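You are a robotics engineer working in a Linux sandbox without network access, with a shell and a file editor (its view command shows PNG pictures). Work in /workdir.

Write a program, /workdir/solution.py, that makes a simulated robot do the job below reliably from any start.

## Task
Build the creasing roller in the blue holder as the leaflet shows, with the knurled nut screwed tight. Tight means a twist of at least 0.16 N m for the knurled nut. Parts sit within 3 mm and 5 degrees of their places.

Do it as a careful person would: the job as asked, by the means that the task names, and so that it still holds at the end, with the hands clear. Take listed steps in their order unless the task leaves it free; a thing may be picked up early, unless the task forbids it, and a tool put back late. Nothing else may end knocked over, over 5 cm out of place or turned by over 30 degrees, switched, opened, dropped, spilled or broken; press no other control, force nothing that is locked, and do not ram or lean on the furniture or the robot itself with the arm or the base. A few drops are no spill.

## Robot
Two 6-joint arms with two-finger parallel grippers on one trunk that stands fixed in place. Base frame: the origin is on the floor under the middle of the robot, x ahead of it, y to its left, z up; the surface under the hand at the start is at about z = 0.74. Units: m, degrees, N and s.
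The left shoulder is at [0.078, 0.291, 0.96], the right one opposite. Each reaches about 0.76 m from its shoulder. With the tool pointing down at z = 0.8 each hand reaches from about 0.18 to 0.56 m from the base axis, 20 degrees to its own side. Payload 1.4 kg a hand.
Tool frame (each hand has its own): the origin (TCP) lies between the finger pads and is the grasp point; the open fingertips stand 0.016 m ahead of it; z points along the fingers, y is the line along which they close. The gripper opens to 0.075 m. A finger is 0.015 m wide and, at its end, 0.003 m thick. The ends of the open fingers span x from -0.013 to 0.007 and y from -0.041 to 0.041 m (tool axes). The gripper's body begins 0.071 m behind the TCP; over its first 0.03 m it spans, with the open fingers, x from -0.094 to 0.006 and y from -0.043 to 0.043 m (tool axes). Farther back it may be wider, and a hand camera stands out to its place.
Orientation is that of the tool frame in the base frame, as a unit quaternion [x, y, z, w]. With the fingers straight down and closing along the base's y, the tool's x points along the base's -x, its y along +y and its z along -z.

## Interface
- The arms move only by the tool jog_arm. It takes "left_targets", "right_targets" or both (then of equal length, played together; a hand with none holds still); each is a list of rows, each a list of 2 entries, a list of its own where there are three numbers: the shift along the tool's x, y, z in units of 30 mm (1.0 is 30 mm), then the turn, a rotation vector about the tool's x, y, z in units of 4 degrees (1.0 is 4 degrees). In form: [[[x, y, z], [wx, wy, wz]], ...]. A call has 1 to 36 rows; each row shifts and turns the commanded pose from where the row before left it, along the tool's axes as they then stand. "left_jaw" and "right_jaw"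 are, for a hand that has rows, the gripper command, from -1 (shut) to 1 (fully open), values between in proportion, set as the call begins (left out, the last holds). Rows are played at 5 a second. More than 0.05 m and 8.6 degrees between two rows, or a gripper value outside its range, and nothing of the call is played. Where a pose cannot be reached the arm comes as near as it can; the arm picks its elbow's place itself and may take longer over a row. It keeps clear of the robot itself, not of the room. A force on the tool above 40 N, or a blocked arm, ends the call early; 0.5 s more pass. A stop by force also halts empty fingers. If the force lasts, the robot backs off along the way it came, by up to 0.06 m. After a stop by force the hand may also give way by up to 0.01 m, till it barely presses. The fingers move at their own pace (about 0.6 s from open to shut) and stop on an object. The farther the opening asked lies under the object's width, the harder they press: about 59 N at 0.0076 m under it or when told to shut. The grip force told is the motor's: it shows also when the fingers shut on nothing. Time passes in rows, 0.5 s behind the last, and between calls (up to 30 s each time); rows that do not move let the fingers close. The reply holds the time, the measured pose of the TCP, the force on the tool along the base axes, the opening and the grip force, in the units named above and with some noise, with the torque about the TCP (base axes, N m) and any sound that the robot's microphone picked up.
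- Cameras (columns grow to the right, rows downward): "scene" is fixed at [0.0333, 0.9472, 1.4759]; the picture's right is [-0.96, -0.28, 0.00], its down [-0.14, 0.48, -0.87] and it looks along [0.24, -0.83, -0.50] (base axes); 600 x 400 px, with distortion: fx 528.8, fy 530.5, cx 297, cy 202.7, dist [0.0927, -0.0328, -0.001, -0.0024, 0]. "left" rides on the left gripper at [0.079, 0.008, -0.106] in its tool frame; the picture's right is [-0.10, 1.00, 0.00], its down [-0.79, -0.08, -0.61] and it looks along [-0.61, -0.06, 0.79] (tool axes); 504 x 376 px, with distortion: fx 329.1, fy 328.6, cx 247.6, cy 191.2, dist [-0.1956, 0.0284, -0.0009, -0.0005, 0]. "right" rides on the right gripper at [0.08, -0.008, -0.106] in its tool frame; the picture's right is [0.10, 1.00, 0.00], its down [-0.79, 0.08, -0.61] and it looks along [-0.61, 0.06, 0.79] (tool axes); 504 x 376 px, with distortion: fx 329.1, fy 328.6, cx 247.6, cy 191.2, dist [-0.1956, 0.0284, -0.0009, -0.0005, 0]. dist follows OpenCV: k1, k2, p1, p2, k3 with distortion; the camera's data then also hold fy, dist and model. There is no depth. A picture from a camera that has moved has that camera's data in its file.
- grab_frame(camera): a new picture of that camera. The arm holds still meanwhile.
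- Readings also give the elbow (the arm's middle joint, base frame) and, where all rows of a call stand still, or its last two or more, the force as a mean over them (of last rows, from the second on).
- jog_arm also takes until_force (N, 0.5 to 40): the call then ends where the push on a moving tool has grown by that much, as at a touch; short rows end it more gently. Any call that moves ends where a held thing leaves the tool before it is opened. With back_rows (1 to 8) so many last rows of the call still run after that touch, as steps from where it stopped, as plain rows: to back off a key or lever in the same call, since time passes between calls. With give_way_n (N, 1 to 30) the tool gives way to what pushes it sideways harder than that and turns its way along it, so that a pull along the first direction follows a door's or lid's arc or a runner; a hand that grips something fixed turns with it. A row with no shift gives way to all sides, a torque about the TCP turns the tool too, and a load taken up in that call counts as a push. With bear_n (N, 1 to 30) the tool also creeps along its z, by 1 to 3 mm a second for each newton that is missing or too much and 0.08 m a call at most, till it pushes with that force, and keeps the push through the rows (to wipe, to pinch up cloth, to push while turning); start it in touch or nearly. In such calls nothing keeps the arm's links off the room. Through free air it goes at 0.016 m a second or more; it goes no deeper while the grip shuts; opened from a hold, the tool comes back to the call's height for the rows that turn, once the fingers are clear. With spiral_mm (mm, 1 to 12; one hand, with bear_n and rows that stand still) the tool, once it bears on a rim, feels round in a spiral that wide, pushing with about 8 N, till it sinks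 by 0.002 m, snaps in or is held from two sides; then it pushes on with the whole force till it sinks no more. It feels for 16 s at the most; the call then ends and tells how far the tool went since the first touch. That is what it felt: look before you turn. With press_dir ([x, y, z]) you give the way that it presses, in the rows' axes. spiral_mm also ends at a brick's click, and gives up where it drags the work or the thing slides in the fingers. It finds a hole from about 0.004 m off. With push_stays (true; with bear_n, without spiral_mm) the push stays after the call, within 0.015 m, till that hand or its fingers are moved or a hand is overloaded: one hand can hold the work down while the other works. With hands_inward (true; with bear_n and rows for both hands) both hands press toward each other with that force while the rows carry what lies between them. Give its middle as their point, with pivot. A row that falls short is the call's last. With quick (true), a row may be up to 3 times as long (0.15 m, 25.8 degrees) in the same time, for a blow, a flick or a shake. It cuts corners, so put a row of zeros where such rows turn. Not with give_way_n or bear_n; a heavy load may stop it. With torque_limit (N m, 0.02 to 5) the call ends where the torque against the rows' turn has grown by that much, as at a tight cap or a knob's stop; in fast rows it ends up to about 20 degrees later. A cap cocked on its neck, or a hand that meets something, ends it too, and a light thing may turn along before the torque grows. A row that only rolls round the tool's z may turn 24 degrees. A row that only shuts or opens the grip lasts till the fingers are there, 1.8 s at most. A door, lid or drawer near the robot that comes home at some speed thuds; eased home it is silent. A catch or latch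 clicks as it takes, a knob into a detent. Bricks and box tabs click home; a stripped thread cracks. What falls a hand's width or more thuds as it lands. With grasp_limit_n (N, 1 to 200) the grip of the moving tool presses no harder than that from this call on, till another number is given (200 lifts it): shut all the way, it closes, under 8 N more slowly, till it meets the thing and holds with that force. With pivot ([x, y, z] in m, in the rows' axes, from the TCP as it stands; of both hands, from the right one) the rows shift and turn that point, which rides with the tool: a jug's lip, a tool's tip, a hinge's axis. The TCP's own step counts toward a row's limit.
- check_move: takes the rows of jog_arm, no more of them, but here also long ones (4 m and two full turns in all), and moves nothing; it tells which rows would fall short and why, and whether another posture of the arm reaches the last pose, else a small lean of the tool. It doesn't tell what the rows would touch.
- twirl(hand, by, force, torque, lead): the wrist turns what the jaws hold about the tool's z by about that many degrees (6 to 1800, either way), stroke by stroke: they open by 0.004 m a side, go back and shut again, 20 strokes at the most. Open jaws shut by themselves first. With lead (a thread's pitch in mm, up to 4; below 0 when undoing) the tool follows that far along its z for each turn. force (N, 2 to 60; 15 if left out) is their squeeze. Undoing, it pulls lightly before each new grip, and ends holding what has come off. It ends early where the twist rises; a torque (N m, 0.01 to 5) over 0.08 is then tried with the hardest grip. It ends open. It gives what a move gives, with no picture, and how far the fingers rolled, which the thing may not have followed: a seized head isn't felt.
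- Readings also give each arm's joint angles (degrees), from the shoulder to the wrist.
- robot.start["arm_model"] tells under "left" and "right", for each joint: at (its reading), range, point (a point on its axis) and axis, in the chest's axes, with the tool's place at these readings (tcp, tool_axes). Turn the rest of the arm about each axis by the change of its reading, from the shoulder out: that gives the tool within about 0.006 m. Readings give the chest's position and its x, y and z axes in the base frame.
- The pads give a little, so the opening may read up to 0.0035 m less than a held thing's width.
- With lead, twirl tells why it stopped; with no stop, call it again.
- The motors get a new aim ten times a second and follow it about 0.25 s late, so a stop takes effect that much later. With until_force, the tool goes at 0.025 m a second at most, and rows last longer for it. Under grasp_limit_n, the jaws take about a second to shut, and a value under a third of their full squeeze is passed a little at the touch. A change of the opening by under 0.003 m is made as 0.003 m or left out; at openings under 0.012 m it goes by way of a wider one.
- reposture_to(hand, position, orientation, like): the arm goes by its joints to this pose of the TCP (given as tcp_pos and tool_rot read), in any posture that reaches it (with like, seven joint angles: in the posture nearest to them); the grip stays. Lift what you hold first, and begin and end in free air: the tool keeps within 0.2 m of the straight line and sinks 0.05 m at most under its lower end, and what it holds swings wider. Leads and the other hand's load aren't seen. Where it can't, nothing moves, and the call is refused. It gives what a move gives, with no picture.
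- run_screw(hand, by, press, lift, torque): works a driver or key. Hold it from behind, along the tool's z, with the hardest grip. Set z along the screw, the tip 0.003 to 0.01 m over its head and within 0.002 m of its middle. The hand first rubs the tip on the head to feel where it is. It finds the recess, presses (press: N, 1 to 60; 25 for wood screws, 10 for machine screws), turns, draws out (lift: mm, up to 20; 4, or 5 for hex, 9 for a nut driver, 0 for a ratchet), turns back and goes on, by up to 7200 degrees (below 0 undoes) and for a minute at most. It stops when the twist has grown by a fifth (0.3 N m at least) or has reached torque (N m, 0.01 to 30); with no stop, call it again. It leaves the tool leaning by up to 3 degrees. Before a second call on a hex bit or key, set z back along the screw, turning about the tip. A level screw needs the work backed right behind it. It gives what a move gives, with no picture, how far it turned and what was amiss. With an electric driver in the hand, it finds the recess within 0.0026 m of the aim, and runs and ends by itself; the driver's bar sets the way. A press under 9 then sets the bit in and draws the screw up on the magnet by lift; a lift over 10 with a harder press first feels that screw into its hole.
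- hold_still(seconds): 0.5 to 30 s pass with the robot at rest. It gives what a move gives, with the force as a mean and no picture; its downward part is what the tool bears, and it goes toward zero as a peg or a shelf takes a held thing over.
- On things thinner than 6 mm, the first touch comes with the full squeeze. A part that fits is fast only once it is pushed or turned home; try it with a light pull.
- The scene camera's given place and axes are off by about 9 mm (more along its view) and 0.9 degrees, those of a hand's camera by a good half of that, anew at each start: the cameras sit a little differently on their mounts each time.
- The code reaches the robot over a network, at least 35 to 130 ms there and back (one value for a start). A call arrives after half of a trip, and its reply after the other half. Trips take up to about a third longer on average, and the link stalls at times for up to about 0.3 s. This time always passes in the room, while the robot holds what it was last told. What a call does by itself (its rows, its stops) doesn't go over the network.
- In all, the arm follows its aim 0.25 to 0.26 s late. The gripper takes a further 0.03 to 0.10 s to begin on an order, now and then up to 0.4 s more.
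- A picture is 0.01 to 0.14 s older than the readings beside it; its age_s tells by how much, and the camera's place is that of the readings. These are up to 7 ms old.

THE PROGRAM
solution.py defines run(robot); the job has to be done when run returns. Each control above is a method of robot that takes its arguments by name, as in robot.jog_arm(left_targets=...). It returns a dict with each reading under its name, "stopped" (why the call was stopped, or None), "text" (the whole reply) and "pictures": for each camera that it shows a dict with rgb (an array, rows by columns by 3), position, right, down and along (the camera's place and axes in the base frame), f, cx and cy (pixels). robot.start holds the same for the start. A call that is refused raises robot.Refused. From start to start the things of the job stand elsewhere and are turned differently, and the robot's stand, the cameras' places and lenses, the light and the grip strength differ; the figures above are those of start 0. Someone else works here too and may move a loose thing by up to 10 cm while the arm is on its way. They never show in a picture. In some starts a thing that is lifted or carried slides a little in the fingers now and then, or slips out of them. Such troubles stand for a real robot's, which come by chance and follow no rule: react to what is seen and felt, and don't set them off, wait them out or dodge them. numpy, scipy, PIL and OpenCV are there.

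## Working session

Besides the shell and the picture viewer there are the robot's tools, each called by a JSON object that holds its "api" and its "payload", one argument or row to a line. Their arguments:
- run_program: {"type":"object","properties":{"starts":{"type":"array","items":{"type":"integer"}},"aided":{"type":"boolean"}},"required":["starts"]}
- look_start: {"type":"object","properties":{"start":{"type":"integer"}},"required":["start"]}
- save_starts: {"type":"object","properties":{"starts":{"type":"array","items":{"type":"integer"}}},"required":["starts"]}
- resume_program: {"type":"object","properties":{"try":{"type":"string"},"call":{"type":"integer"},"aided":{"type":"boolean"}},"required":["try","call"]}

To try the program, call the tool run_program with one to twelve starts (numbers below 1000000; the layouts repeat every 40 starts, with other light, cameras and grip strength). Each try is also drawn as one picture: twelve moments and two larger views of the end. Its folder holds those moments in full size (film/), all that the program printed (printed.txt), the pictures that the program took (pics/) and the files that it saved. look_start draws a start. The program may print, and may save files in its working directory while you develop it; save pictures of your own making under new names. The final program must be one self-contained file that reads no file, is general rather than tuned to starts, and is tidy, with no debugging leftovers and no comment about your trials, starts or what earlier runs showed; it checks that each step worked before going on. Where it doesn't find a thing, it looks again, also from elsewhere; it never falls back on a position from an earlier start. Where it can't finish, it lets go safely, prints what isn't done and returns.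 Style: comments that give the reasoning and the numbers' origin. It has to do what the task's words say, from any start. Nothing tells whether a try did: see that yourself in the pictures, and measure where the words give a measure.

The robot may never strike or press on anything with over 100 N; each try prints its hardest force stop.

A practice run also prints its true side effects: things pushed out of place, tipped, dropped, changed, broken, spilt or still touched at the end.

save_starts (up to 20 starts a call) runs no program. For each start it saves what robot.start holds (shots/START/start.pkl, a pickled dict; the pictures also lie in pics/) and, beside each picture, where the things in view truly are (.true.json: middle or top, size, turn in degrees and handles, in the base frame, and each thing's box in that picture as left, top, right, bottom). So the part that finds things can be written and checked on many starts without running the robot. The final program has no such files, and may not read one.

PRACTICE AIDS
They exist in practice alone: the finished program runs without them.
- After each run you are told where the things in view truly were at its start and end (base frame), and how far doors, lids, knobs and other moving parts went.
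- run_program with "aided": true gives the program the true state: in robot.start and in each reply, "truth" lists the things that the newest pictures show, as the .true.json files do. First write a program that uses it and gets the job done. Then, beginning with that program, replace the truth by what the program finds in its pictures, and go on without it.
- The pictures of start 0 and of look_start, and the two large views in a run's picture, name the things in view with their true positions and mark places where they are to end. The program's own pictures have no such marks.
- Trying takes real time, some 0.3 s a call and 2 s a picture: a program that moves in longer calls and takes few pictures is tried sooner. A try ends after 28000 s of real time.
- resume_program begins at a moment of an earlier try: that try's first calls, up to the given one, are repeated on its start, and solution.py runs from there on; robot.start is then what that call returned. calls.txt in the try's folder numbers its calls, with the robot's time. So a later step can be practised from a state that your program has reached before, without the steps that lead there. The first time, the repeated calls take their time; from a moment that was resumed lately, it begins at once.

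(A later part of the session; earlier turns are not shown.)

{"api": "run_program", "payload": {
  "starts": [226,227,228,229,230,231,232,233,234,235,236,257]
}}

```text
start 226: the program ran to its end; ended at 820 s after 488 calls; force stops 0; side effects: none; picture: runs/033_start226/film.png
truly, at the start (base frame, m): steel spindle middle [0.419, 0.2, 0.824], turned -88.0 degrees; feed wheel middle [0.47, -0.036, 0.749], turned 5.0 degrees; short spacer middle [0.273, 0.071, 0.748], turned -94.0 degrees; creasing wheel middle [0.464, 0.073, 0.747], turned 165.0 degrees; long spacer middle [0.499, 0.166, 0.756], turned -40.0 degrees; creasing wheel middle [0.31, -0.135, 0.747], turned 142.0 degrees; steel collar middle [0.27, -0.046, 0.746], turned 99.0 degrees; knurled nut middle [0.506, -0.261, 0.747], turned -100.0 degrees; spindle block middle [0.419, 0.2, 0.755], turned -88.0 degrees; gusset envelope right flap middle [0.349, 0.381, 0.741], turned to -0.0 degrees (shut 90.0, open 0.0); gusset envelope right gusset middle [0.349, 0.41, 0.741], turned to -0.0 degrees (shut 90.0, open 0.0); gusset envelope bottom gusset middle [0.281, 0.5, 0.741], turned to 0.0 degrees (shut 90.0, open 0.0); gusset envelope middle [0.349, 0.5, 0.741], turned -90.0 degrees; gusset envelope bottom flap middle [0.233, 0.5, 0.741], turned to 0.0 degrees (shut 90.0, open 0.0); gusset envelope top gusset middle [0.419, 0.5, 0.741], turned to 0.0 degrees (shut 90.0, open 0.0); gusset envelope top flap middle [0.454, 0.5, 0.741], turned to 0.0 degrees (shut 90.0, open 0.0)
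truly, at the end (base frame, m): steel spindle middle [0.387, 0.0, 0.828], turned -93.0 degrees; feed wheel middle [0.387, 0.0, 0.789], turned 11.0 degrees; short spacer middle [0.387, 0.0, 0.806], turned -121.0 degrees; creasing wheel middle [0.387, 0.001, 0.867], turned 145.0 degrees; long spacer middle [0.386, 0.0, 0.844], turned -64.0 degrees; creasing wheel middle [0.387, 0.001, 0.821], turned 147.0 degrees; steel collar middle [0.387, 0.0, 0.88], turned 114.0 degrees; knurled nut middle [0.387, 0.0, 0.894], turned -66.0 degrees; gusset envelope right flap middle [0.349, 0.381, 0.741], turned to -0.0 degrees (shut 90.0, open 0.0); gusset envelope right gusset middle [0.349, 0.41, 0.741], turned to -0.0 degrees (shut 90.0, open 0.0); gusset envelope bottom flap middle [0.233, 0.5, 0.741], turned to 0.0 degrees (shut 90.0, open 0.0); gusset envelope bottom gusset middle [0.281, 0.5, 0.741], turned to 0.0 degrees (shut 90.0, open 0.0); gusset envelope middle [0.349, 0.5, 0.741], turned -90.0 degrees; gusset envelope top gusset middle [0.419, 0.5, 0.741], turned to 0.0 degrees (shut 90.0, open 0.0); spindle block middle [0.418, 0.201, 0.755], turned -88.0 degrees; gusset envelope left gusset middle [0.349, 0.59, 0.741], turned to -0.0 degrees (shut 90.0, open 0.0)
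truly, parts that move: gusset envelope right flap turns from 90 (shut) to 0 (open) degrees: -0 at the start, -0 to -0 on the way, -0 at the end; gusset envelope right gusset turns from 90 (shut) to 0 (open) degrees: -0 at the start, -0 to -0 on the way, -0 at the end; gusset envelope bottom gusset turns from 90 (shut) to 0 (open) degrees: 0 at the start, 0 to 0 on the way, 0 at the end; gusset envelope bottom flap turns from 90 (shut) to 0 (open) degrees: 0 at the start, 0 to 0 on the way, 0 at the end; gusset envelope top gusset turns from 90 (shut) to 0 (open) degrees: 0 at the start, 0 to 0 on the way, 0 at the end; gusset envelope top flap turns from 90 (shut) to 0 (open) degrees: 0 at the start, 0 to 0 on the way, 0 at the end; gusset envelope tab turns from 90 (shut) to 0 (open) degrees: 0 at the start, 0 to 0 on the way, 0 at the end; gusset envelope left gusset turns from 90 (shut) to 0 (open) degrees: -0 at the start, -0 to -0 on the way, -0 at the end
The creasing roller is built and its nut is tight.

start 227: the program ran to its end; ended at 832 s after 465 calls; force stops 0; side effects: none; picture: runs/033_start227/film.png
truly, at the start (base frame, m): steel spindle middle [0.468, 0.147, 0.824], turned -108.0 degrees; feed wheel middle [0.302, -0.059, 0.749], turned -141.0 degrees; short spacer middle [0.307, 0.012, 0.748], turned 88.0 degrees; creasing wheel middle [0.206, 0.223, 0.747], turned 73.0 degrees; long spacer middle [0.328, 0.072, 0.756], turned -17.0 degrees; creasing wheel middle [0.397, -0.17, 0.747], turned 36.0 degrees; steel collar middle [0.503, -0.113, 0.746], turned 104.0 degrees; knurled nut middle [0.344, 0.199, 0.747], turned 166.0 degrees; spindle block middle [0.468, 0.147, 0.755], turned -108.0 degrees; gusset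 envelope right flap middle [0.349, 0.381, 0.741], turned to -0.0 degrees (shut 90.0, open 0.0); gusset envelope right gusset middle [0.349, 0.41, 0.741], turned to -0.0 degrees (shut 90.0, open 0.0); leaflet middle [0.703, -0.025, 0.873], turned -86.0 degrees; gusset envelope bottom gusset middle [0.281, 0.5, 0.741], turned to 0.0 degrees (shut 90.0, open 0.0); gusset envelope bottom flap middle [0.233, 0.5, 0.741], turned to 0.0 degrees (shut 90.0, open 0.0); gusset envelope middle [0.349, 0.5, 0.741], turned -90.0 degrees; gusset envelope top gusset middle [0.419, 0.5, 0.741], turned to 0.0 degrees (shut 90.0, open 0.0)
truly, at the end (base frame, m): steel spindle middle [0.387, 0.0, 0.828], turned -93.0 degrees; feed wheel middle [0.387, 0.0, 0.789], turned -127.0 degrees; short spacer middle [0.387, 0.0, 0.806], turned 46.0 degrees; creasing wheel middle [0.387, 0.0, 0.867], turned 57.0 degrees; long spacer middle [0.387, 0.0, 0.844], turned -35.0 degrees; creasing wheel middle [0.388, 0.0, 0.821], turned 54.0 degrees; steel collar middle [0.387, 0.0, 0.88], turned 118.0 degrees; knurled nut middle [0.387, 0.0, 0.894], turned 140.0 degrees; gusset envelope right flap middle [0.349, 0.381, 0.741], turned to -0.0 degrees (shut 90.0, open 0.0); gusset envelope right gusset middle [0.349, 0.41, 0.741], turned to -0.0 degrees (shut 90.0, open 0.0); gusset envelope bottom flap middle [0.233, 0.5, 0.741], turned to 0.0 degrees (shut 90.0, open 0.0); gusset envelope bottom gusset middle [0.281, 0.5, 0.741], turned to 0.0 degrees (shut 90.0, open 0.0); gusset envelope middle [0.349, 0.5, 0.741], turned -90.0 degrees; gusset envelope top gusset middle [0.419, 0.5, 0.741], turned to 0.0 degrees (shut 90.0, open 0.0); gusset envelope left gusset middle [0.349, 0.59, 0.741],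 turned to -0.0 degrees (shut 90.0, open 0.0); gusset envelope top flap middle [0.455, 0.5, 0.741], turned to 0.0 degrees (shut 90.0, open 0.0)
truly, parts that move: gusset envelope right flap turns from 90 (shut) to 0 (open) degrees: -0 at the start, -0 to -0 on the way, -0 at the end; gusset envelope right gusset turns from 90 (shut) to 0 (open) degrees: -0 at the start, -0 to -0 on the way, -0 at the end; gusset envelope bottom gusset turns from 90 (shut) to 0 (open) degrees: 0 at the start, 0 to 0 on the way, 0 at the end; gusset envelope bottom flap turns from 90 (shut) to 0 (open) degrees: 0 at the start, 0 to 0 on the way, 0 at the end; gusset envelope top gusset turns from 90 (shut) to 0 (open) degrees: 0 at the start, 0 to 0 on the way, 0 at the end; gusset envelope top flap turns from 90 (shut) to 0 (open) degrees: 0 at the start, 0 to 0 on the way, 0 at the end; gusset envelope tab turns from 90 (shut) to 0 (open) degrees: 0 at the start, 0 to 0 on the way, 0 at the end; gusset envelope left gusset turns from 90 (shut) to 0 (open) degrees: -0 at the start, -0 to -0 on the way, -0 at the end
The creasing roller is built and its nut is tight.

start 228: the program ran to its end; ended at 822 s after 475 calls; force stops 0; side effects: none; picture: runs/033_start228/film.png
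truly, at the start (base frame, m): steel spindle middle [0.533, 0.095, 0.824], turned -81.0 degrees; feed wheel middle [0.326, 0.067, 0.749], turned 170.0 degrees; short spacer middle [0.568, -0.104, 0.748], turned -70.0 degrees; creasing wheel middle [0.464, -0.222, 0.747], turned -176.0 degrees; long spacer middle [0.406, -0.017, 0.756], turned -157.0 degrees; creasing wheel middle [0.332, -0.101, 0.747], turned -172.0 degrees; steel collar middle [0.531, -0.194, 0.746], turned 115.0 degrees; knurled nut middle [0.476, -0.135, 0.747], turned -86.0 degrees; spindle block middle [0.533, 0.095, 0.755], turned -81.0 degrees; gusset envelope right flap middle [0.449, 0.331, 0.741], turned to -0.0 degrees (shut 90.0, open 0.0); gusset envelope right gusset middle [0.449, 0.36, 0.741], turned to -0.0 degrees (shut 90.0, open 0.0); gusset envelope bottom flap middle [0.333, 0.45, 0.741], turned to 0.0 degrees (shut 90.0, open 0.0); gusset envelope bottom gusset middle [0.381, 0.45, 0.741], turned to 0.0 degrees (shut 90.0, open 0.0); gusset envelope middle [0.449, 0.45, 0.741], turned -90.0 degrees
truly, at the end (base frame, m): steel spindle middle [0.487, -0.05, 0.828], turned -93.0 degrees; feed wheel middle [0.487, -0.05, 0.789], turned 144.0 degrees; short spacer middle [0.487, -0.05, 0.806], turned -63.0 degrees; creasing wheel middle [0.487, -0.05, 0.867], turned -158.0 degrees; long spacer middle [0.487, -0.05, 0.844], turned -179.0 degrees; creasing wheel middle [0.487, -0.05, 0.821], turned -169.0 degrees; steel collar middle [0.487, -0.05, 0.88], turned 136.0 degrees; knurled nut middle [0.487, -0.05, 0.894], turned -126.0 degrees; gusset envelope bottom flap middle [0.333, 0.45, 0.741], turned to 0.0 degrees (shut 90.0, open 0.0); gusset envelope bottom gusset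 middle [0.381, 0.45, 0.741], turned to 0.0 degrees (shut 90.0, open 0.0); gusset envelope right gusset middle [0.449, 0.36, 0.741], turned to -0.0 degrees (shut 90.0, open 0.0); gusset envelope right flap middle [0.449, 0.331, 0.741], turned to -0.0 degrees (shut 90.0, open 0.0); gusset envelope middle [0.449, 0.45, 0.741], turned -90.0 degrees; gusset envelope left gusset middle [0.449, 0.54, 0.741], turned to -0.0 degrees (shut 90.0, open 0.0); gusset envelope top gusset middle [0.519, 0.45, 0.741], turned to 0.0 degrees (shut 90.0, open 0.0); gusset envelope top flap middle [0.554, 0.45, 0.741], turned to 0.0 degrees (shut 90.0, open 0.0)
truly, parts that move: gusset envelope right flap turns from 90 (shut) to 0 (open) degrees: -0 at the start, -0 to -0 on the way, -0 at the end; gusset envelope right gusset turns from 90 (shut) to 0 (open) degrees: -0 at the start, -0 to -0 on the way, -0 at the end; gusset envelope bottom flap turns from 90 (shut) to 0 (open) degrees: 0 at the start, 0 to 0 on the way, 0 at the end; gusset envelope bottom gusset turns from 90 (shut) to 0 (open) degrees: 0 at the start, 0 to 0 on the way, 0 at the end; gusset envelope top gusset turns from 90 (shut) to 0 (open) degrees: 0 at the start, 0 to 0 on the way, 0 at the end; gusset envelope top flap turns from 90 (shut) to 0 (open) degrees: 0 at the start, 0 to 0 on the way, 0 at the end; gusset envelope left gusset turns from 90 (shut) to 0 (open) degrees: -0 at the start, -0 to -0 on the way, -0 at the end; gusset envelope left flap turns from 90 (shut) to 0 (open) degrees: -0 at the start, -0 to -0 on the way, -0 at the end
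Trying again: the creasing wheel slipped out of the fingers.
The creasing roller is built and its nut is tight.

start 229: the program ran to its end; ended at 811 s after 483 calls; force stops 0; side effects: none; picture: runs/033_start229/film.png
truly, at the start (base frame, m): steel spindle middle [0.363, 0.181, 0.824], turned -61.0 degrees; feed wheel middle [0.379, 0.292, 0.749], turned 164.0 degrees; short spacer middle [0.393, -0.208, 0.748], turned -117.0 degrees; creasing wheel middle [0.233, 0.221, 0.747], turned -3.0 degrees; long spacer middle [0.509, 0.172, 0.756], turned -62.0 degrees; creasing wheel middle [0.499, -0.135, 0.747], turned -59.0 degrees; steel collar middle [0.273, -0.041, 0.746], turned 40.0 degrees; knurled nut middle [0.23, -0.203, 0.747], turned 25.0 degrees; spindle block middle [0.363, 0.181, 0.755], turned -61.0 degrees; gusset envelope right flap middle [0.349, 0.381, 0.741], turned to -0.0 degrees (shut 90.0, open 0.0); gusset envelope right gusset middle [0.349, 0.41, 0.741], turned to -0.0 degrees (shut 90.0, open 0.0); leaflet middle [0.668, 0.003, 0.873], turned -91.0 degrees; gusset envelope bottom gusset middle [0.281, 0.5, 0.741], turned to 0.0 degrees (shut 90.0, open 0.0); gusset envelope middle [0.349, 0.5, 0.741], turned -90.0 degrees; gusset envelope bottom flap middle [0.233, 0.5, 0.741], turned to 0.0 degrees (shut 90.0, open 0.0); gusset envelope top gusset middle [0.419, 0.5, 0.741], turned to 0.0 degrees (shut 90.0, open 0.0)
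truly, at the end (base frame, m): steel spindle middle [0.387, 0.0, 0.828], turned -93.0 degrees; feed wheel middle [0.387, 0.0, 0.789], turned 119.0 degrees; short spacer middle [0.387, -0.001, 0.806], turned -93.0 degrees; creasing wheel middle [0.387, 0.0, 0.867], turned 36.0 degrees; long spacer middle [0.388, 0.0, 0.844], turned -92.0 degrees; creasing wheel middle [0.387, 0.0, 0.821], turned -40.0 degrees; steel collar middle [0.387, -0.001, 0.88], turned 52.0 degrees; knurled nut middle [0.387, 0.0, 0.894], turned -27.0 degrees; gusset envelope right flap middle [0.349, 0.381, 0.741], turned to -0.0 degrees (shut 90.0, open 0.0); gusset envelope right gusset middle [0.349, 0.41, 0.741], turned to -0.0 degrees (shut 90.0, open 0.0); gusset envelope middle [0.349, 0.5, 0.741], turned -90.0 degrees; gusset envelope top gusset middle [0.419, 0.5, 0.741], turned to 0.0 degrees (shut 90.0, open 0.0); spindle block middle [0.361, 0.182, 0.755], turned -61.0 degrees; gusset envelope top flap middle [0.455, 0.5, 0.741], turned to 0.0 degrees (shut 90.0, open 0.0); gusset envelope tab middle [0.492, 0.5, 0.741], turned to 0.0 degrees (shut 90.0, open 0.0)
truly, parts that move: gusset envelope right flap turns from 90 (shut) to 0 (open) degrees: -0 at the start, -0 to -0 on the way, -0 at the end; gusset envelope right gusset turns from 90 (shut) to 0 (open) degrees: -0 at the start, -0 to -0 on the way, -0 at the end; gusset envelope bottom gusset turns from 90 (shut) to 0 (open) degrees: 0 at the start, 0 to 0 on the way, 0 at the end; gusset envelope bottom flap turns from 90 (shut) to 0 (open) degrees: 0 at the start, 0 to 0 on the way, 0 at the end; gusset envelope top gusset turns from 90 (shut) to 0 (open) degrees: 0 at the start, 0 to 0 on the way, 0 at the end; gusset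 envelope top flap turns from 90 (shut) to 0 (open) degrees: 0 at the start, 0 to 0 on the way, 0 at the end; gusset envelope tab turns from 90 (shut) to 0 (open) degrees: 0 at the start, 0 to 0 on the way, 0 at the end; gusset envelope left gusset turns from 90 (shut) to 0 (open) degrees: -0 at the start, -0 to -0 on the way, -0 at the end
The creasing roller is built and its nut is tight.

start 230: the program ran to its end; ended at 782 s after 454 calls; force stops 0; side effects: none; picture: runs/033_start230/film.png
truly, at the start (base frame, m): steel spindle middle [0.364, 0.273, 0.824], turned -79.0 degrees; feed wheel middle [0.258, 0.125, 0.749], turned 86.0 degrees; short spacer middle [0.509, 0.05, 0.748], turned 177.0 degrees; creasing wheel middle [0.281, -0.037, 0.747], turned -36.0 degrees; long spacer middle [0.286, 0.193, 0.756], turned 1.0 degrees; creasing wheel middle [0.466, -0.013, 0.747], turned -106.0 degrees; steel collar middle [0.533, 0.127, 0.746], turned 159.0 degrees; knurled nut middle [0.397, -0.133, 0.747], turned 164.0 degrees; spindle block middle [0.364, 0.273, 0.755], turned -79.0 degrees; gusset envelope right flap middle [0.399, 0.481, 0.741], turned to -0.0 degrees (shut 90.0, open 0.0); gusset envelope right gusset middle [0.399, 0.51, 0.741], turned to -0.0 degrees (shut 90.0, open 0.0)
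truly, at the end (base frame, m): steel spindle middle [0.437, 0.1, 0.828], turned -93.0 degrees; feed wheel middle [0.437, 0.1, 0.789], turned 116.0 degrees; short spacer middle [0.438, 0.1, 0.806], turned 144.0 degrees; creasing wheel middle [0.437, 0.1, 0.867], turned -12.0 degrees; long spacer middle [0.437, 0.1, 0.844], turned 10.0 degrees; creasing wheel middle [0.437, 0.1, 0.821], turned -100.0 degrees; steel collar middle [0.437, 0.1, 0.88], turned 162.0 degrees; knurled nut middle [0.437, 0.1, 0.894], turned -175.0 degrees; spindle block middle [0.361, 0.272, 0.755], turned -79.0 degrees; gusset envelope right flap middle [0.399, 0.481, 0.741], turned to -0.0 degrees (shut 90.0, open 0.0); gusset envelope right gusset middle [0.399, 0.51, 0.741], turned to -0.0 degrees (shut 90.0, open 0.0); gusset envelope bottom flap middle [0.283, 0.6, 0.741], turned to 0.0 degrees (shut 90.0, open 0.0); gusset envelope bottom gusset middle [0.331, 0.6, 0.741], turned to 0.0 degrees (shut 90.0, open 0.0); gusset envelope middle [0.399, 0.6, 0.741], turned -90.0 degrees; gusset envelope top gusset middle [0.469, 0.6, 0.741], turned to 0.0 degrees (shut 90.0, open 0.0); gusset envelope top flap middle [0.504, 0.6, 0.741], turned to 0.0 degrees (shut 90.0, open 0.0)
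truly, parts that move: gusset envelope right flap turns from 90 (shut) to 0 (open) degrees: -0 at the start, -0 to -0 on the way, -0 at the end; gusset envelope right gusset turns from 90 (shut) to 0 (open) degrees: -0 at the start, -0 to -0 on the way, -0 at the end; gusset envelope top gusset turns from 90 (shut) to 0 (open) degrees: 0 at the start, 0 to 0 on the way, 0 at the end; gusset envelope top flap turns from 90 (shut) to 0 (open) degrees: 0 at the start, 0 to 0 on the way, 0 at the end; gusset envelope tab turns from 90 (shut) to 0 (open) degrees: 0 at the start, 0 to 0 on the way, 0 at the end; gusset envelope bottom flap turns from 90 (shut) to 0 (open) degrees: 0 at the start, 0 to 0 on the way, 0 at the end; gusset envelope bottom gusset turns from 90 (shut) to 0 (open) degrees: 0 at the start, 0 to 0 on the way, 0 at the end; gusset envelope left gusset turns from 90 (shut) to 0 (open) degrees: -0 at the start, -0 to -0 on the way, -0 at the end
The creasing roller is built and its nut is tight.

start 231: the program ran to its end; ended at 903 s after 516 calls; force stops 0; side effects: none; picture: runs/033_start231/film.png
truly, at the start (base frame, m): steel spindle middle [0.366, 0.186, 0.824], turned -108.0 degrees; feed wheel middle [0.304, 0.057, 0.749], turned 34.0 degrees; short spacer middle [0.408, -0.175, 0.748], turned -176.0 degrees; creasing wheel middle [0.386, 0.091, 0.747], turned 174.0 degrees; long spacer middle [0.554, -0.026, 0.756], turned 38.0 degrees; creasing wheel middle [0.57, -0.229, 0.747], turned -75.0 degrees; steel collar middle [0.513, -0.327, 0.746], turned -75.0 degrees; knurled nut middle [0.351, -0.049, 0.747], turned -150.0 degrees; spindle block middle [0.366, 0.186, 0.755], turned -108.0 degrees;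 gusset envelope right flap middle [0.399, 0.381, 0.741], turned to -0.0 degrees (shut 90.0, open 0.0); gusset envelope right gusset middle [0.399, 0.41, 0.741], turned to -0.0 degrees (shut 90.0, open 0.0)
truly, at the end (base frame, m): steel spindle middle [0.437, 0.0, 0.828], turned -93.0 degrees; feed wheel middle [0.437, 0.0, 0.789], turned 19.0 degrees; short spacer middle [0.437, 0.001, 0.806], turned -150.0 degrees; creasing wheel middle [0.437, 0.0, 0.821], turned 140.0 degrees; long spacer middle [0.437, 0.0, 0.844], turned 44.0 degrees; creasing wheel middle [0.437, 0.0, 0.867], turned -48.0 degrees; steel collar middle [0.437, 0.0, 0.88], turned -37.0 degrees; knurled nut middle [0.437, 0.0, 0.894], turned -157.0 degrees; gusset envelope bottom flap middle [0.283, 0.5, 0.741], turned to 0.0 degrees (shut 90.0, open 0.0); gusset envelope bottom gusset middle [0.331, 0.5, 0.741], turned to 0.0 degrees (shut 90.0, open 0.0); gusset envelope middle [0.399, 0.5, 0.741], turned -90.0 degrees; spindle block middle [0.362, 0.187, 0.755], turned -108.0 degrees
truly, parts that move: gusset envelope right flap turns from 90 (shut) to 0 (open) degrees: -0 at the start, -0 to -0 on the way, -0 at the end; gusset envelope right gusset turns from 90 (shut) to 0 (open) degrees: -0 at the start, -0 to -0 on the way, -0 at the end; gusset envelope top gusset turns from 90 (shut) to 0 (open) degrees: 0 at the start, 0 to 0 on the way, 0 at the end; gusset envelope bottom flap turns from 90 (shut) to 0 (open) degrees: 0 at the start, 0 to 0 on the way, 0 at the end; gusset envelope bottom gusset turns from 90 (shut) to 0 (open) degrees: 0 at the start, 0 to 0 on the way, 0 at the end; gusset envelope top flap turns from 90 (shut) to 0 (open) degrees: 0 at the start, 0 to 0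 on the way, 0 at the end; gusset envelope tab turns from 90 (shut) to 0 (open) degrees: 0 at the start, 0 to 0 on the way, 0 at the end; gusset envelope left gusset turns from 90 (shut) to 0 (open) degrees: -0 at the start, -0 to -0 on the way, -0 at the end
Trying again: the knurled nut slipped out of the fingers.
The creasing roller is built and its nut is tight.

start 232: the program ran to its end; ended at 918 s after 514 calls; force stops 0; side effects: none; picture: runs/033_start232/film.png
truly, at the start (base frame, m): steel spindle middle [0.406, 0.201, 0.824], turned -126.0 degrees; feed wheel middle [0.224, 0.199, 0.749], turned 13.0 degrees; short spacer middle [0.303, -0.04, 0.748], turned -169.0 degrees; creasing wheel middle [0.546, -0.266, 0.747], turned -178.0 degrees; long spacer middle [0.418, -0.103, 0.756], turned 9.0 degrees; creasing wheel middle [0.46, 0.06, 0.747], turned -12.0 degrees; steel collar middle [0.239, -0.113, 0.746], turned -149.0 degrees; knurled nut middle [0.321, 0.079, 0.747], turned -55.0 degrees; spindle block middle [0.406, 0.201, 0.755], turned -126.0 degrees; gusset envelope right flap middle [0.349, 0.381, 0.741], turned to -0.0 degrees (shut 90.0, open 0.0); gusset envelope right gusset middle [0.349, 0.41, 0.741], turned to -0.0 degrees (shut 90.0, open 0.0)
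truly, at the end (base frame, m): steel spindle middle [0.387, 0.0, 0.828], turned 177.0 degrees; feed wheel middle [0.387, 0.0, 0.789], turned 42.0 degrees; short spacer middle [0.387, 0.0, 0.806], turned -160.0 degrees; creasing wheel middle [0.387, 0.0, 0.867], turned -145.0 degrees; long spacer middle [0.387, 0.0, 0.844], turned 17.0 degrees; creasing wheel middle [0.387, 0.0, 0.821], turned -44.0 degrees; steel collar middle [0.387, 0.0, 0.88], turned -115.0 degrees; knurled nut middle [0.387, 0.0, 0.894], turned -71.0 degrees; gusset envelope right flap middle [0.349, 0.381, 0.741], turned to -0.0 degrees (shut 90.0, open 0.0); gusset envelope right gusset middle [0.349, 0.41, 0.741], turned to -0.0 degrees (shut 90.0, open 0.0); gusset envelope middle [0.349, 0.5, 0.741], turned -90.0 degrees; gusset envelope top gusset middle [0.419, 0.5, 0.741], turned to 0.0 degrees (shut 90.0, open 0.0); spindle block middle [0.403, 0.202, 0.755], turned -126.0 degrees; gusset envelope top flap middle [0.455, 0.5, 0.741], turned to 0.0 degrees (shut 90.0, open 0.0); gusset envelope tab middle [0.492, 0.5, 0.741], turned to 0.0 degrees (shut 90.0, open 0.0)
truly, parts that move: gusset envelope right flap turns from 90 (shut) to 0 (open) degrees: -0 at the start, -0 to -0 on the way, -0 at the end; gusset envelope right gusset turns from 90 (shut) to 0 (open) degrees: -0 at the start, -0 to -0 on the way, -0 at the end; gusset envelope top gusset turns from 90 (shut) to 0 (open) degrees: 0 at the start, 0 to 0 on the way, 0 at the end; gusset envelope top flap turns from 90 (shut) to 0 (open) degrees: 0 at the start, 0 to 0 on the way, 0 at the end; gusset envelope tab turns from 90 (shut) to 0 (open) degrees: 0 at the start, 0 to 0 on the way, 0 at the end; gusset envelope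 bottom gusset turns from 90 (shut) to 0 (open) degrees: 0 at the start, 0 to 0 on the way, 0 at the end; gusset envelope bottom flap turns from 90 (shut) to 0 (open) degrees: 0 at the start, 0 to 0 on the way, 0 at the end; gusset envelope left gusset turns from 90 (shut) to 0 (open) degrees: -0 at the start, -0 to -0 on the way, -0 at the end
Trying again: the creasing wheel slipped out of the fingers.
The creasing roller is built and its nut is tight.

start 233: the program ran to its end; ended at 774 s after 453 calls; force stops 0; side effects: none; picture: runs/033_start233/film.png
truly, at the start (base frame, m): steel spindle middle [0.446, 0.202, 0.824], turned -95.0 degrees; feed wheel middle [0.476, 0.095, 0.749], turned -69.0 degrees; short spacer middle [0.226, -0.064, 0.748], turned 40.0 degrees; creasing wheel middle [0.306, 0.08, 0.747], turned -7.0 degrees; long spacer middle [0.405, -0.051, 0.756], turned -159.0 degrees; creasing wheel middle [0.46, -0.234, 0.747], turned 4.0 degrees; steel collar middle [0.309, -0.009, 0.746], turned 39.0 degrees; knurled nut middle [0.561, 0.242, 0.747], turned 96.0 degrees; spindle block middle [0.446, 0.202, 0.755], turned -95.0 degrees; gusset envelope right flap middle [0.349, 0.431, 0.741], turned to -0.0 degrees (shut 90.0, open 0.0); gusset envelope right gusset middle [0.349, 0.46, 0.741], turned to -0.0 degrees (shut 90.0, open 0.0); leaflet middle [0.698, -0.013, 0.873], turned -83.0 degrees
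truly, at the end (base frame, m): steel spindle middle [0.387, 0.05, 0.828], turned -93.0 degrees; feed wheel middle [0.387, 0.05, 0.789], turned -85.0 degrees; short spacer middle [0.387, 0.05, 0.806], turned 79.0 degrees; creasing wheel middle [0.387, 0.05, 0.867], turned -3.0 degrees; long spacer middle [0.388, 0.05, 0.844], turned -154.0 degrees; creasing wheel middle [0.387, 0.05, 0.821], turned 37.0 degrees; steel collar middle [0.387, 0.05, 0.88], turned 49.0 degrees; knurled nut middle [0.387, 0.05, 0.894], turned 44.0 degrees; gusset envelope right flap middle [0.349, 0.431, 0.741], turned to -0.0 degrees (shut 90.0, open 0.0); gusset envelope right gusset middle [0.349, 0.46, 0.741], turned to -0.0 degrees (shut 90.0, open 0.0); gusset envelope middle [0.349, 0.55, 0.741], turned -90.0 degrees; gusset envelope top gusset middle [0.419, 0.55, 0.741], turned to 0.0 degrees (shut 90.0, open 0.0); spindle block middle [0.443, 0.202, 0.755], turned -95.0 degrees; gusset envelope top flap middle [0.455, 0.55, 0.741], turned to 0.0 degrees (shut 90.0, open 0.0); gusset envelope tab middle [0.492, 0.55, 0.741], turned to 0.0 degrees (shut 90.0, open 0.0)
truly, parts that move: gusset envelope right flap turns from 90 (shut) to 0 (open) degrees: -0 at the start, -0 to -0 on the way, -0 at the end; gusset envelope right gusset turns from 90 (shut) to 0 (open) degrees: -0 at the start, -0 to -0 on the way, -0 at the end; gusset envelope top flap turns from 90 (shut) to 0 (open) degrees: 0 at the start, 0 to 0 on the way, 0 at the end; gusset envelope top gusset turns from 90 (shut) to 0 (open) degrees: 0 at the start, 0 to 0 on the way, 0 at the end; gusset envelope bottom gusset turns from 90 (shut) to 0 (open) degrees: 0 at the start, 0 to 0 on the way, 0 at the end;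 gusset envelope bottom flap turns from 90 (shut) to 0 (open) degrees: 0 at the start, 0 to 0 on the way, 0 at the end; gusset envelope tab turns from 90 (shut) to 0 (open) degrees: 0 at the start, 0 to 0 on the way, 0 at the end; gusset envelope left gusset turns from 90 (shut) to 0 (open) degrees: -0 at the start, -0 to -0 on the way, -0 at the end
The creasing roller is built and its nut is tight.

start 234: the program ran to its end; ended at 774 s after 428 calls; force stops 0; side effects: none; picture: runs/033_start234/film.png
truly, at the start (base frame, m): steel spindle middle [0.386, 0.182, 0.824], turned -61.0 degrees; feed wheel middle [0.284, 0.083, 0.749], turned -98.0 degrees; short spacer middle [0.594, -0.021, 0.748], turned 2.0 degrees; creasing wheel middle [0.333, -0.209, 0.747], turned -54.0 degrees; long spacer middle [0.597, 0.152, 0.756], turned -179.0 degrees; creasing wheel middle [0.378, -0.105, 0.747], turned 85.0 degrees; steel collar middle [0.249, -0.177, 0.746], turned 19.0 degrees; knurled nut middle [0.518, -0.038, 0.747], turned 70.0 degrees; spindle block middle [0.386, 0.182, 0.755], turned -61.0 degrees; gusset envelope right flap middle [0.399, 0.381, 0.741], turned to -0.0 degrees (shut 90.0, open 0.0); gusset envelope right gusset middle [0.399, 0.41, 0.741], turned to -0.0 degrees (shut 90.0, open 0.0); gusset envelope bottom gusset middle [0.331, 0.5, 0.741], turned to 0.0 degrees (shut 90.0, open 0.0); gusset envelope middle [0.399, 0.5, 0.741], turned -90.0 degrees; gusset envelope bottom flap middle [0.283, 0.5, 0.741], turned to 0.0 degrees (shut 90.0, open 0.0); gusset envelope top gusset middle [0.469, 0.5, 0.741], turned to 0.0 degrees (shut 90.0, open 0.0); gusset envelope top flap middle [0.504, 0.5, 0.741],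 turned to 0.0 degrees (shut 90.0, open 0.0)
truly, at the end (base frame, m): steel spindle middle [0.437, 0.0, 0.828], turned -93.0 degrees; feed wheel middle [0.437, 0.0, 0.789], turned -123.0 degrees; short spacer middle [0.437, 0.0, 0.806], turned 38.0 degrees; creasing wheel middle [0.438, 0.0, 0.867], turned -37.0 degrees; long spacer middle [0.437, 0.0, 0.844], turned 155.0 degrees; creasing wheel middle [0.437, 0.001, 0.821], turned 88.0 degrees; steel collar middle [0.437, 0.0, 0.88], turned 61.0 degrees; knurled nut middle [0.437, 0.0, 0.894], turned 91.0 degrees; gusset envelope right flap middle [0.399, 0.381, 0.741], turned to -0.0 degrees (shut 90.0, open 0.0); gusset envelope right gusset middle [0.399, 0.41, 0.741], turned to -0.0 degrees (shut 90.0, open 0.0); gusset envelope middle [0.399, 0.5, 0.741], turned -90.0 degrees; spindle block middle [0.384, 0.183, 0.755], turned -61.0 degrees; gusset envelope top gusset middle [0.469, 0.5, 0.741], turned to 0.0 degrees (shut 90.0, open 0.0); gusset envelope top flap middle [0.504, 0.5, 0.741], turned to 0.0 degrees (shut 90.0, open 0.0); gusset envelope tab middle [0.542, 0.5, 0.741], turned to 0.0 degrees (shut 90.0, open 0.0)
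truly, parts that move: gusset envelope right flap turns from 90 (shut) to 0 (open) degrees: -0 at the start, -0 to -0 on the way, -0 at the end; gusset envelope right gusset turns from 90 (shut) to 0 (open) degrees: -0 at the start, -0 to -0 on the way, -0 at the end; gusset envelope bottom gusset turns from 90 (shut) to 0 (open) degrees: 0 at the start, 0 to 0 on the way, 0 at the end; gusset envelope bottom flap turns from 90 (shut) to 0 (open) degrees: 0 at the start, 0 to 0 on the way, 0 at the end; gusset envelope top gusset turns from 90 (shut) to 0 (open) degrees: 0 at the start, 0 to 0 on the way, 0 at the end; gusset envelope top flap turns from 90 (shut) to 0 (open) degrees: 0 at the start, 0 to 0 on the way, 0 at the end; gusset envelope tab turns from 90 (shut) to 0 (open) degrees: 0 at the start, 0 to 0 on the way, 0 at the end; gusset envelope left gusset turns from 90 (shut) to 0 (open) degrees: -0 at the start, -0 to -0 on the way, -0 at the end
The creasing roller is built and its nut is tight.

start 235: the program ran to its end; ended at 795 s after 442 calls; force stops 0; side effects: none; picture: runs/033_start235/film.png
truly, at the start (base frame, m): steel spindle middle [0.421, 0.101, 0.824], turned -63.0 degrees; feed wheel middle [0.521, -0.042, 0.749], turned 120.0 degrees; short spacer middle [0.433, -0.2, 0.748], turned -157.0 degrees; creasing wheel middle [0.346, -0.07, 0.747], turned -76.0 degrees; long spacer middle [0.381, -0.172, 0.756], turned -170.0 degrees; creasing wheel middle [0.624, -0.353, 0.747], turned -49.0 degrees; steel collar middle [0.51, -0.189, 0.746], turned -30.0 degrees; knurled nut middle [0.598, -0.121, 0.747], turned 133.0 degrees; spindle block middle [0.421, 0.101, 0.755], turned -63.0 degrees; gusset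 envelope right flap middle [0.399, 0.281, 0.741], turned to -0.0 degrees (shut 90.0, open 0.0); gusset envelope right gusset middle [0.399, 0.31, 0.741], turned to -0.0 degrees (shut 90.0, open 0.0); gusset envelope bottom flap middle [0.283, 0.4, 0.741], turned to 0.0 degrees (shut 90.0, open 0.0); gusset envelope bottom gusset middle [0.331, 0.4, 0.741], turned to 0.0 degrees (shut 90.0, open 0.0)
truly, at the end (base frame, m): steel spindle middle [0.437, -0.1, 0.828], turned -93.0 degrees; feed wheel middle [0.437, -0.1, 0.789], turned 146.0 degrees; short spacer middle [0.437, -0.1, 0.806], turned -60.0 degrees; creasing wheel middle [0.437, -0.1, 0.821], turned -136.0 degrees; long spacer middle [0.437, -0.1, 0.844], turned -122.0 degrees; creasing wheel middle [0.437, -0.1, 0.867], turned -19.0 degrees; steel collar middle [0.437, -0.1, 0.88], turned -19.0 degrees; knurled nut middle [0.437, -0.1, 0.894], turned 139.0 degrees; spindle block middle [0.416, 0.098, 0.755], turned -63.0 degrees
truly, parts that move: gusset envelope right flap turns from 90 (shut) to 0 (open) degrees: -0 at the start, -0 to -0 on the way, -0 at the end; gusset envelope right gusset turns from 90 (shut) to 0 (open) degrees: -0 at the start, -0 to -0 on the way, -0 at the end; gusset envelope bottom flap turns from 90 (shut) to 0 (open) degrees: 0 at the start, 0 to 0 on the way, 0 at the end; gusset envelope bottom gusset turns from 90 (shut) to 0 (open) degrees: 0 at the start, 0 to 0 on the way, 0 at the end; gusset envelope top gusset turns from 90 (shut) to 0 (open) degrees: 0 at the start, 0 to 0 on the way, 0 at the end; gusset envelope top flap turns from 90 (shut) to 0 (open) degrees: 0 at the start, 0 to 0 on the way, 0 at the end; gusset envelope tab turns from 90 (shut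) to 0 (open) degrees: 0 at the start, 0 to 0 on the way, 0 at the end; gusset envelope left gusset turns from 90 (shut) to 0 (open) degrees: -0 at the start, -0 to -0 on the way, -0 at the end
The creasing roller is built and its nut is tight.

start 236: the program ran to its end; ended at 845 s after 468 calls; force stops 0; side effects: none; picture: runs/033_start236/film.png
truly, at the start (base frame, m): steel spindle middle [0.458, 0.028, 0.824], turned -53.0 degrees; feed wheel middle [0.329, 0.048, 0.749], turned -179.0 degrees; short spacer middle [0.576, -0.182, 0.748], turned 154.0 degrees; creasing wheel middle [0.479, -0.237, 0.747], turned -39.0 degrees; long spacer middle [0.612, -0.082, 0.756], turned -2.0 degrees; creasing wheel middle [0.506, -0.156, 0.747], turned 160.0 degrees; steel collar middle [0.307, -0.1, 0.746], turned 134.0 degrees; knurled nut middle [0.516, -0.063, 0.747], turned 88.0 degrees; spindle block middle [0.458, 0.028, 0.755], turned -53.0 degrees; gusset envelope right flap middle [0.399, 0.281, 0.741], turned to -0.0 degrees (shut 90.0, open 0.0); gusset envelope right gusset middle [0.399, 0.31, 0.741], turned to -0.0 degrees (shut 90.0, open 0.0); gusset envelope bottom gusset middle [0.331, 0.4, 0.741], turned to 0.0 degrees (shut 90.0, open 0.0); gusset envelope bottom flap middle [0.283, 0.4, 0.741], turned to 0.0 degrees (shut 90.0, open 0.0); gusset envelope middle [0.399, 0.4, 0.741], turned -90.0 degrees; gusset envelope top gusset middle [0.469, 0.4, 0.741], turned to 0.0 degrees (shut 90.0, open 0.0); leaflet middle [0.744, -0.208, 0.873], turned -91.0 degrees
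truly, at the end (base frame, m): steel spindle middle [0.437, -0.1, 0.828], turned -93.0 degrees; feed wheel middle [0.438, -0.1, 0.789], turned 153.0 degrees; short spacer middle [0.437, -0.1, 0.806], turned -170.0 degrees; creasing wheel middle [0.437, -0.1, 0.867], turned -23.0 degrees; long spacer middle [0.437, -0.1, 0.844], turned -13.0 degrees; creasing wheel middle [0.437, -0.099, 0.821], turned 167.0 degrees; steel collar middle [0.437, -0.1, 0.88], turned 120.0 degrees; knurled nut middle [0.437, -0.1, 0.894], turned 131.0 degrees; gusset envelope bottom flap middle [0.283, 0.4, 0.741], turned to 0.0 degrees (shut 90.0, open 0.0); gusset envelope bottom gusset middle [0.331, 0.4, 0.741], turned to 0.0 degrees (shut 90.0, open 0.0); gusset envelope middle [0.399, 0.4, 0.741], turned -90.0 degrees; gusset envelope right gusset middle [0.399, 0.31, 0.741], turned to -0.0 degrees (shut 90.0, open 0.0); gusset envelope right flap middle [0.399, 0.281, 0.741], turned to -0.0 degrees (shut 90.0, open 0.0); gusset envelope left gusset middle [0.399, 0.49, 0.741], turned to -0.0 degrees (shut 90.0, open 0.0); gusset envelope left flap middle [0.399, 0.519, 0.741], turned to -0.0 degrees (shut 90.0, open 0.0); gusset envelope top gusset middle [0.469, 0.4, 0.741], turned to 0.0 degrees (shut 90.0, open 0.0)
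truly, parts that move: gusset envelope right flap turns from 90 (shut) to 0 (open) degrees: -0 at the start, -0 to -0 on the way, -0 at the end; gusset envelope right gusset turns from 90 (shut) to 0 (open) degrees: -0 at the start, -0 to -0 on the way, -0 at the end; gusset envelope bottom gusset turns from 90 (shut) to 0 (open) degrees: 0 at the start, 0 to 0 on the way, 0 at the end; gusset envelope bottom flap turns from 90 (shut) to 0 (open) degrees: 0 at the start, 0 to 0 on the way, 0 at the end; gusset envelope top gusset turns from 90 (shut) to 0 (open) degrees: 0 at the start, 0 to 0 on the way, 0 at the end; gusset envelope top flap turns from 90 (shut) to 0 (open) degrees: 0 at the start, 0 to 0 on the way, 0 at the end; gusset envelope tab turns from 90 (shut) to 0 (open) degrees: 0 at the start, 0 to 0 on the way, 0 at the end; gusset envelope left gusset turns from 90 (shut) to 0 (open) degrees: -0 at the start, -0 to -0 on the way, -0 at the end
The creasing roller is built and its nut is tight.

start 257: the program ran to its end; ended at 846 s after 498 calls; force stops 0; side effects: none; picture: runs/033_start257/film.png
truly, at the start (base frame, m): steel spindle middle [0.574, 0.199, 0.824], turned -89.0 degrees; feed wheel middle [0.45, 0.353, 0.749], turned -92.0 degrees; short spacer middle [0.456, -0.213, 0.748], turned -24.0 degrees; creasing wheel middle [0.507, -0.13, 0.747], turned 86.0 degrees; long spacer middle [0.329, 0.201, 0.756], turned 148.0 degrees; creasing wheel middle [0.564, 0.049, 0.747], turned -42.0 degrees; steel collar middle [0.529, -0.031, 0.746], turned -172.0 degrees; knurled nut middle [0.426, 0.099, 0.747], turned 38.0 degrees; spindle block middle [0.574, 0.199, 0.755], turned -89.0 degrees; gusset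 envelope right flap middle [0.449, 0.431, 0.741], turned to -0.0 degrees (shut 90.0, open 0.0); gusset envelope right gusset middle [0.449, 0.46, 0.741], turned to -0.0 degrees (shut 90.0, open 0.0)
truly, at the end (base frame, m): steel spindle middle [0.487, 0.05, 0.828], turned -93.0 degrees; feed wheel middle [0.487, 0.051, 0.789], turned -134.0 degrees; short spacer middle [0.487, 0.05, 0.806], turned -2.0 degrees; creasing wheel middle [0.487, 0.05, 0.867], turned 92.0 degrees; long spacer middle [0.487, 0.05, 0.844], turned 126.0 degrees; creasing wheel middle [0.487, 0.05, 0.821], turned -55.0 degrees; steel collar middle [0.487, 0.05, 0.88], turned 180.0 degrees; knurled nut middle [0.487, 0.05, 0.894], turned 47.0 degrees; gusset envelope bottom flap middle [0.333, 0.55, 0.741], turned to 0.0 degrees (shut 90.0, open 0.0); gusset envelope right flap middle [0.449, 0.431, 0.741], turned to -0.0 degrees (shut 90.0, open 0.0); gusset envelope bottom gusset middle [0.381, 0.55, 0.741], turned to 0.0 degrees (shut 90.0, open 0.0); gusset envelope right gusset middle [0.449, 0.46, 0.741], turned to -0.0 degrees (shut 90.0, open 0.0); gusset envelope middle [0.449, 0.55, 0.741], turned -90.0 degrees; gusset envelope top gusset middle [0.519, 0.55, 0.741], turned to 0.0 degrees (shut 90.0, open 0.0); gusset envelope left gusset middle [0.449, 0.64, 0.741], turned to -0.0 degrees (shut 90.0, open 0.0); gusset envelope top flap middle [0.554, 0.55, 0.741], turned to 0.0 degrees (shut 90.0, open 0.0)
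truly, parts that move: gusset envelope right flap turns from 90 (shut) to 0 (open) degrees: -0 at the start, -0 to -0 on the way, -0 at the end; gusset envelope right gusset turns from 90 (shut) to 0 (open) degrees: -0 at the start, -0 to -0 on the way, -0 at the end; gusset envelope bottom flap turns from 90 (shut) to 0 (open) degrees: 0 at the start, 0 to 0 on the way, 0 at the end; gusset envelope bottom gusset turns from 90 (shut) to 0 (open) degrees: 0 at the start, 0 to 0 on the way, 0 at the end; gusset envelope top gusset turns from 90 (shut) to 0 (open) degrees: 0 at the start, 0 to 0 on the way, 0 at the end; gusset envelope top flap turns from 90 (shut) to 0 (open) degrees: 0 at the start, 0 to 0 on the way, 0 at the end; gusset envelope left gusset turns from 90 (shut) to 0 (open) degrees: -0 at the start, -0 to -0 on the way, -0 at the end; gusset envelope left flap turns from 90 (shut) to 0 (open) degrees: -0 at the start, -0 to -0 on the way, -0 at the end
The creasing roller is built and its nut is tight.
```

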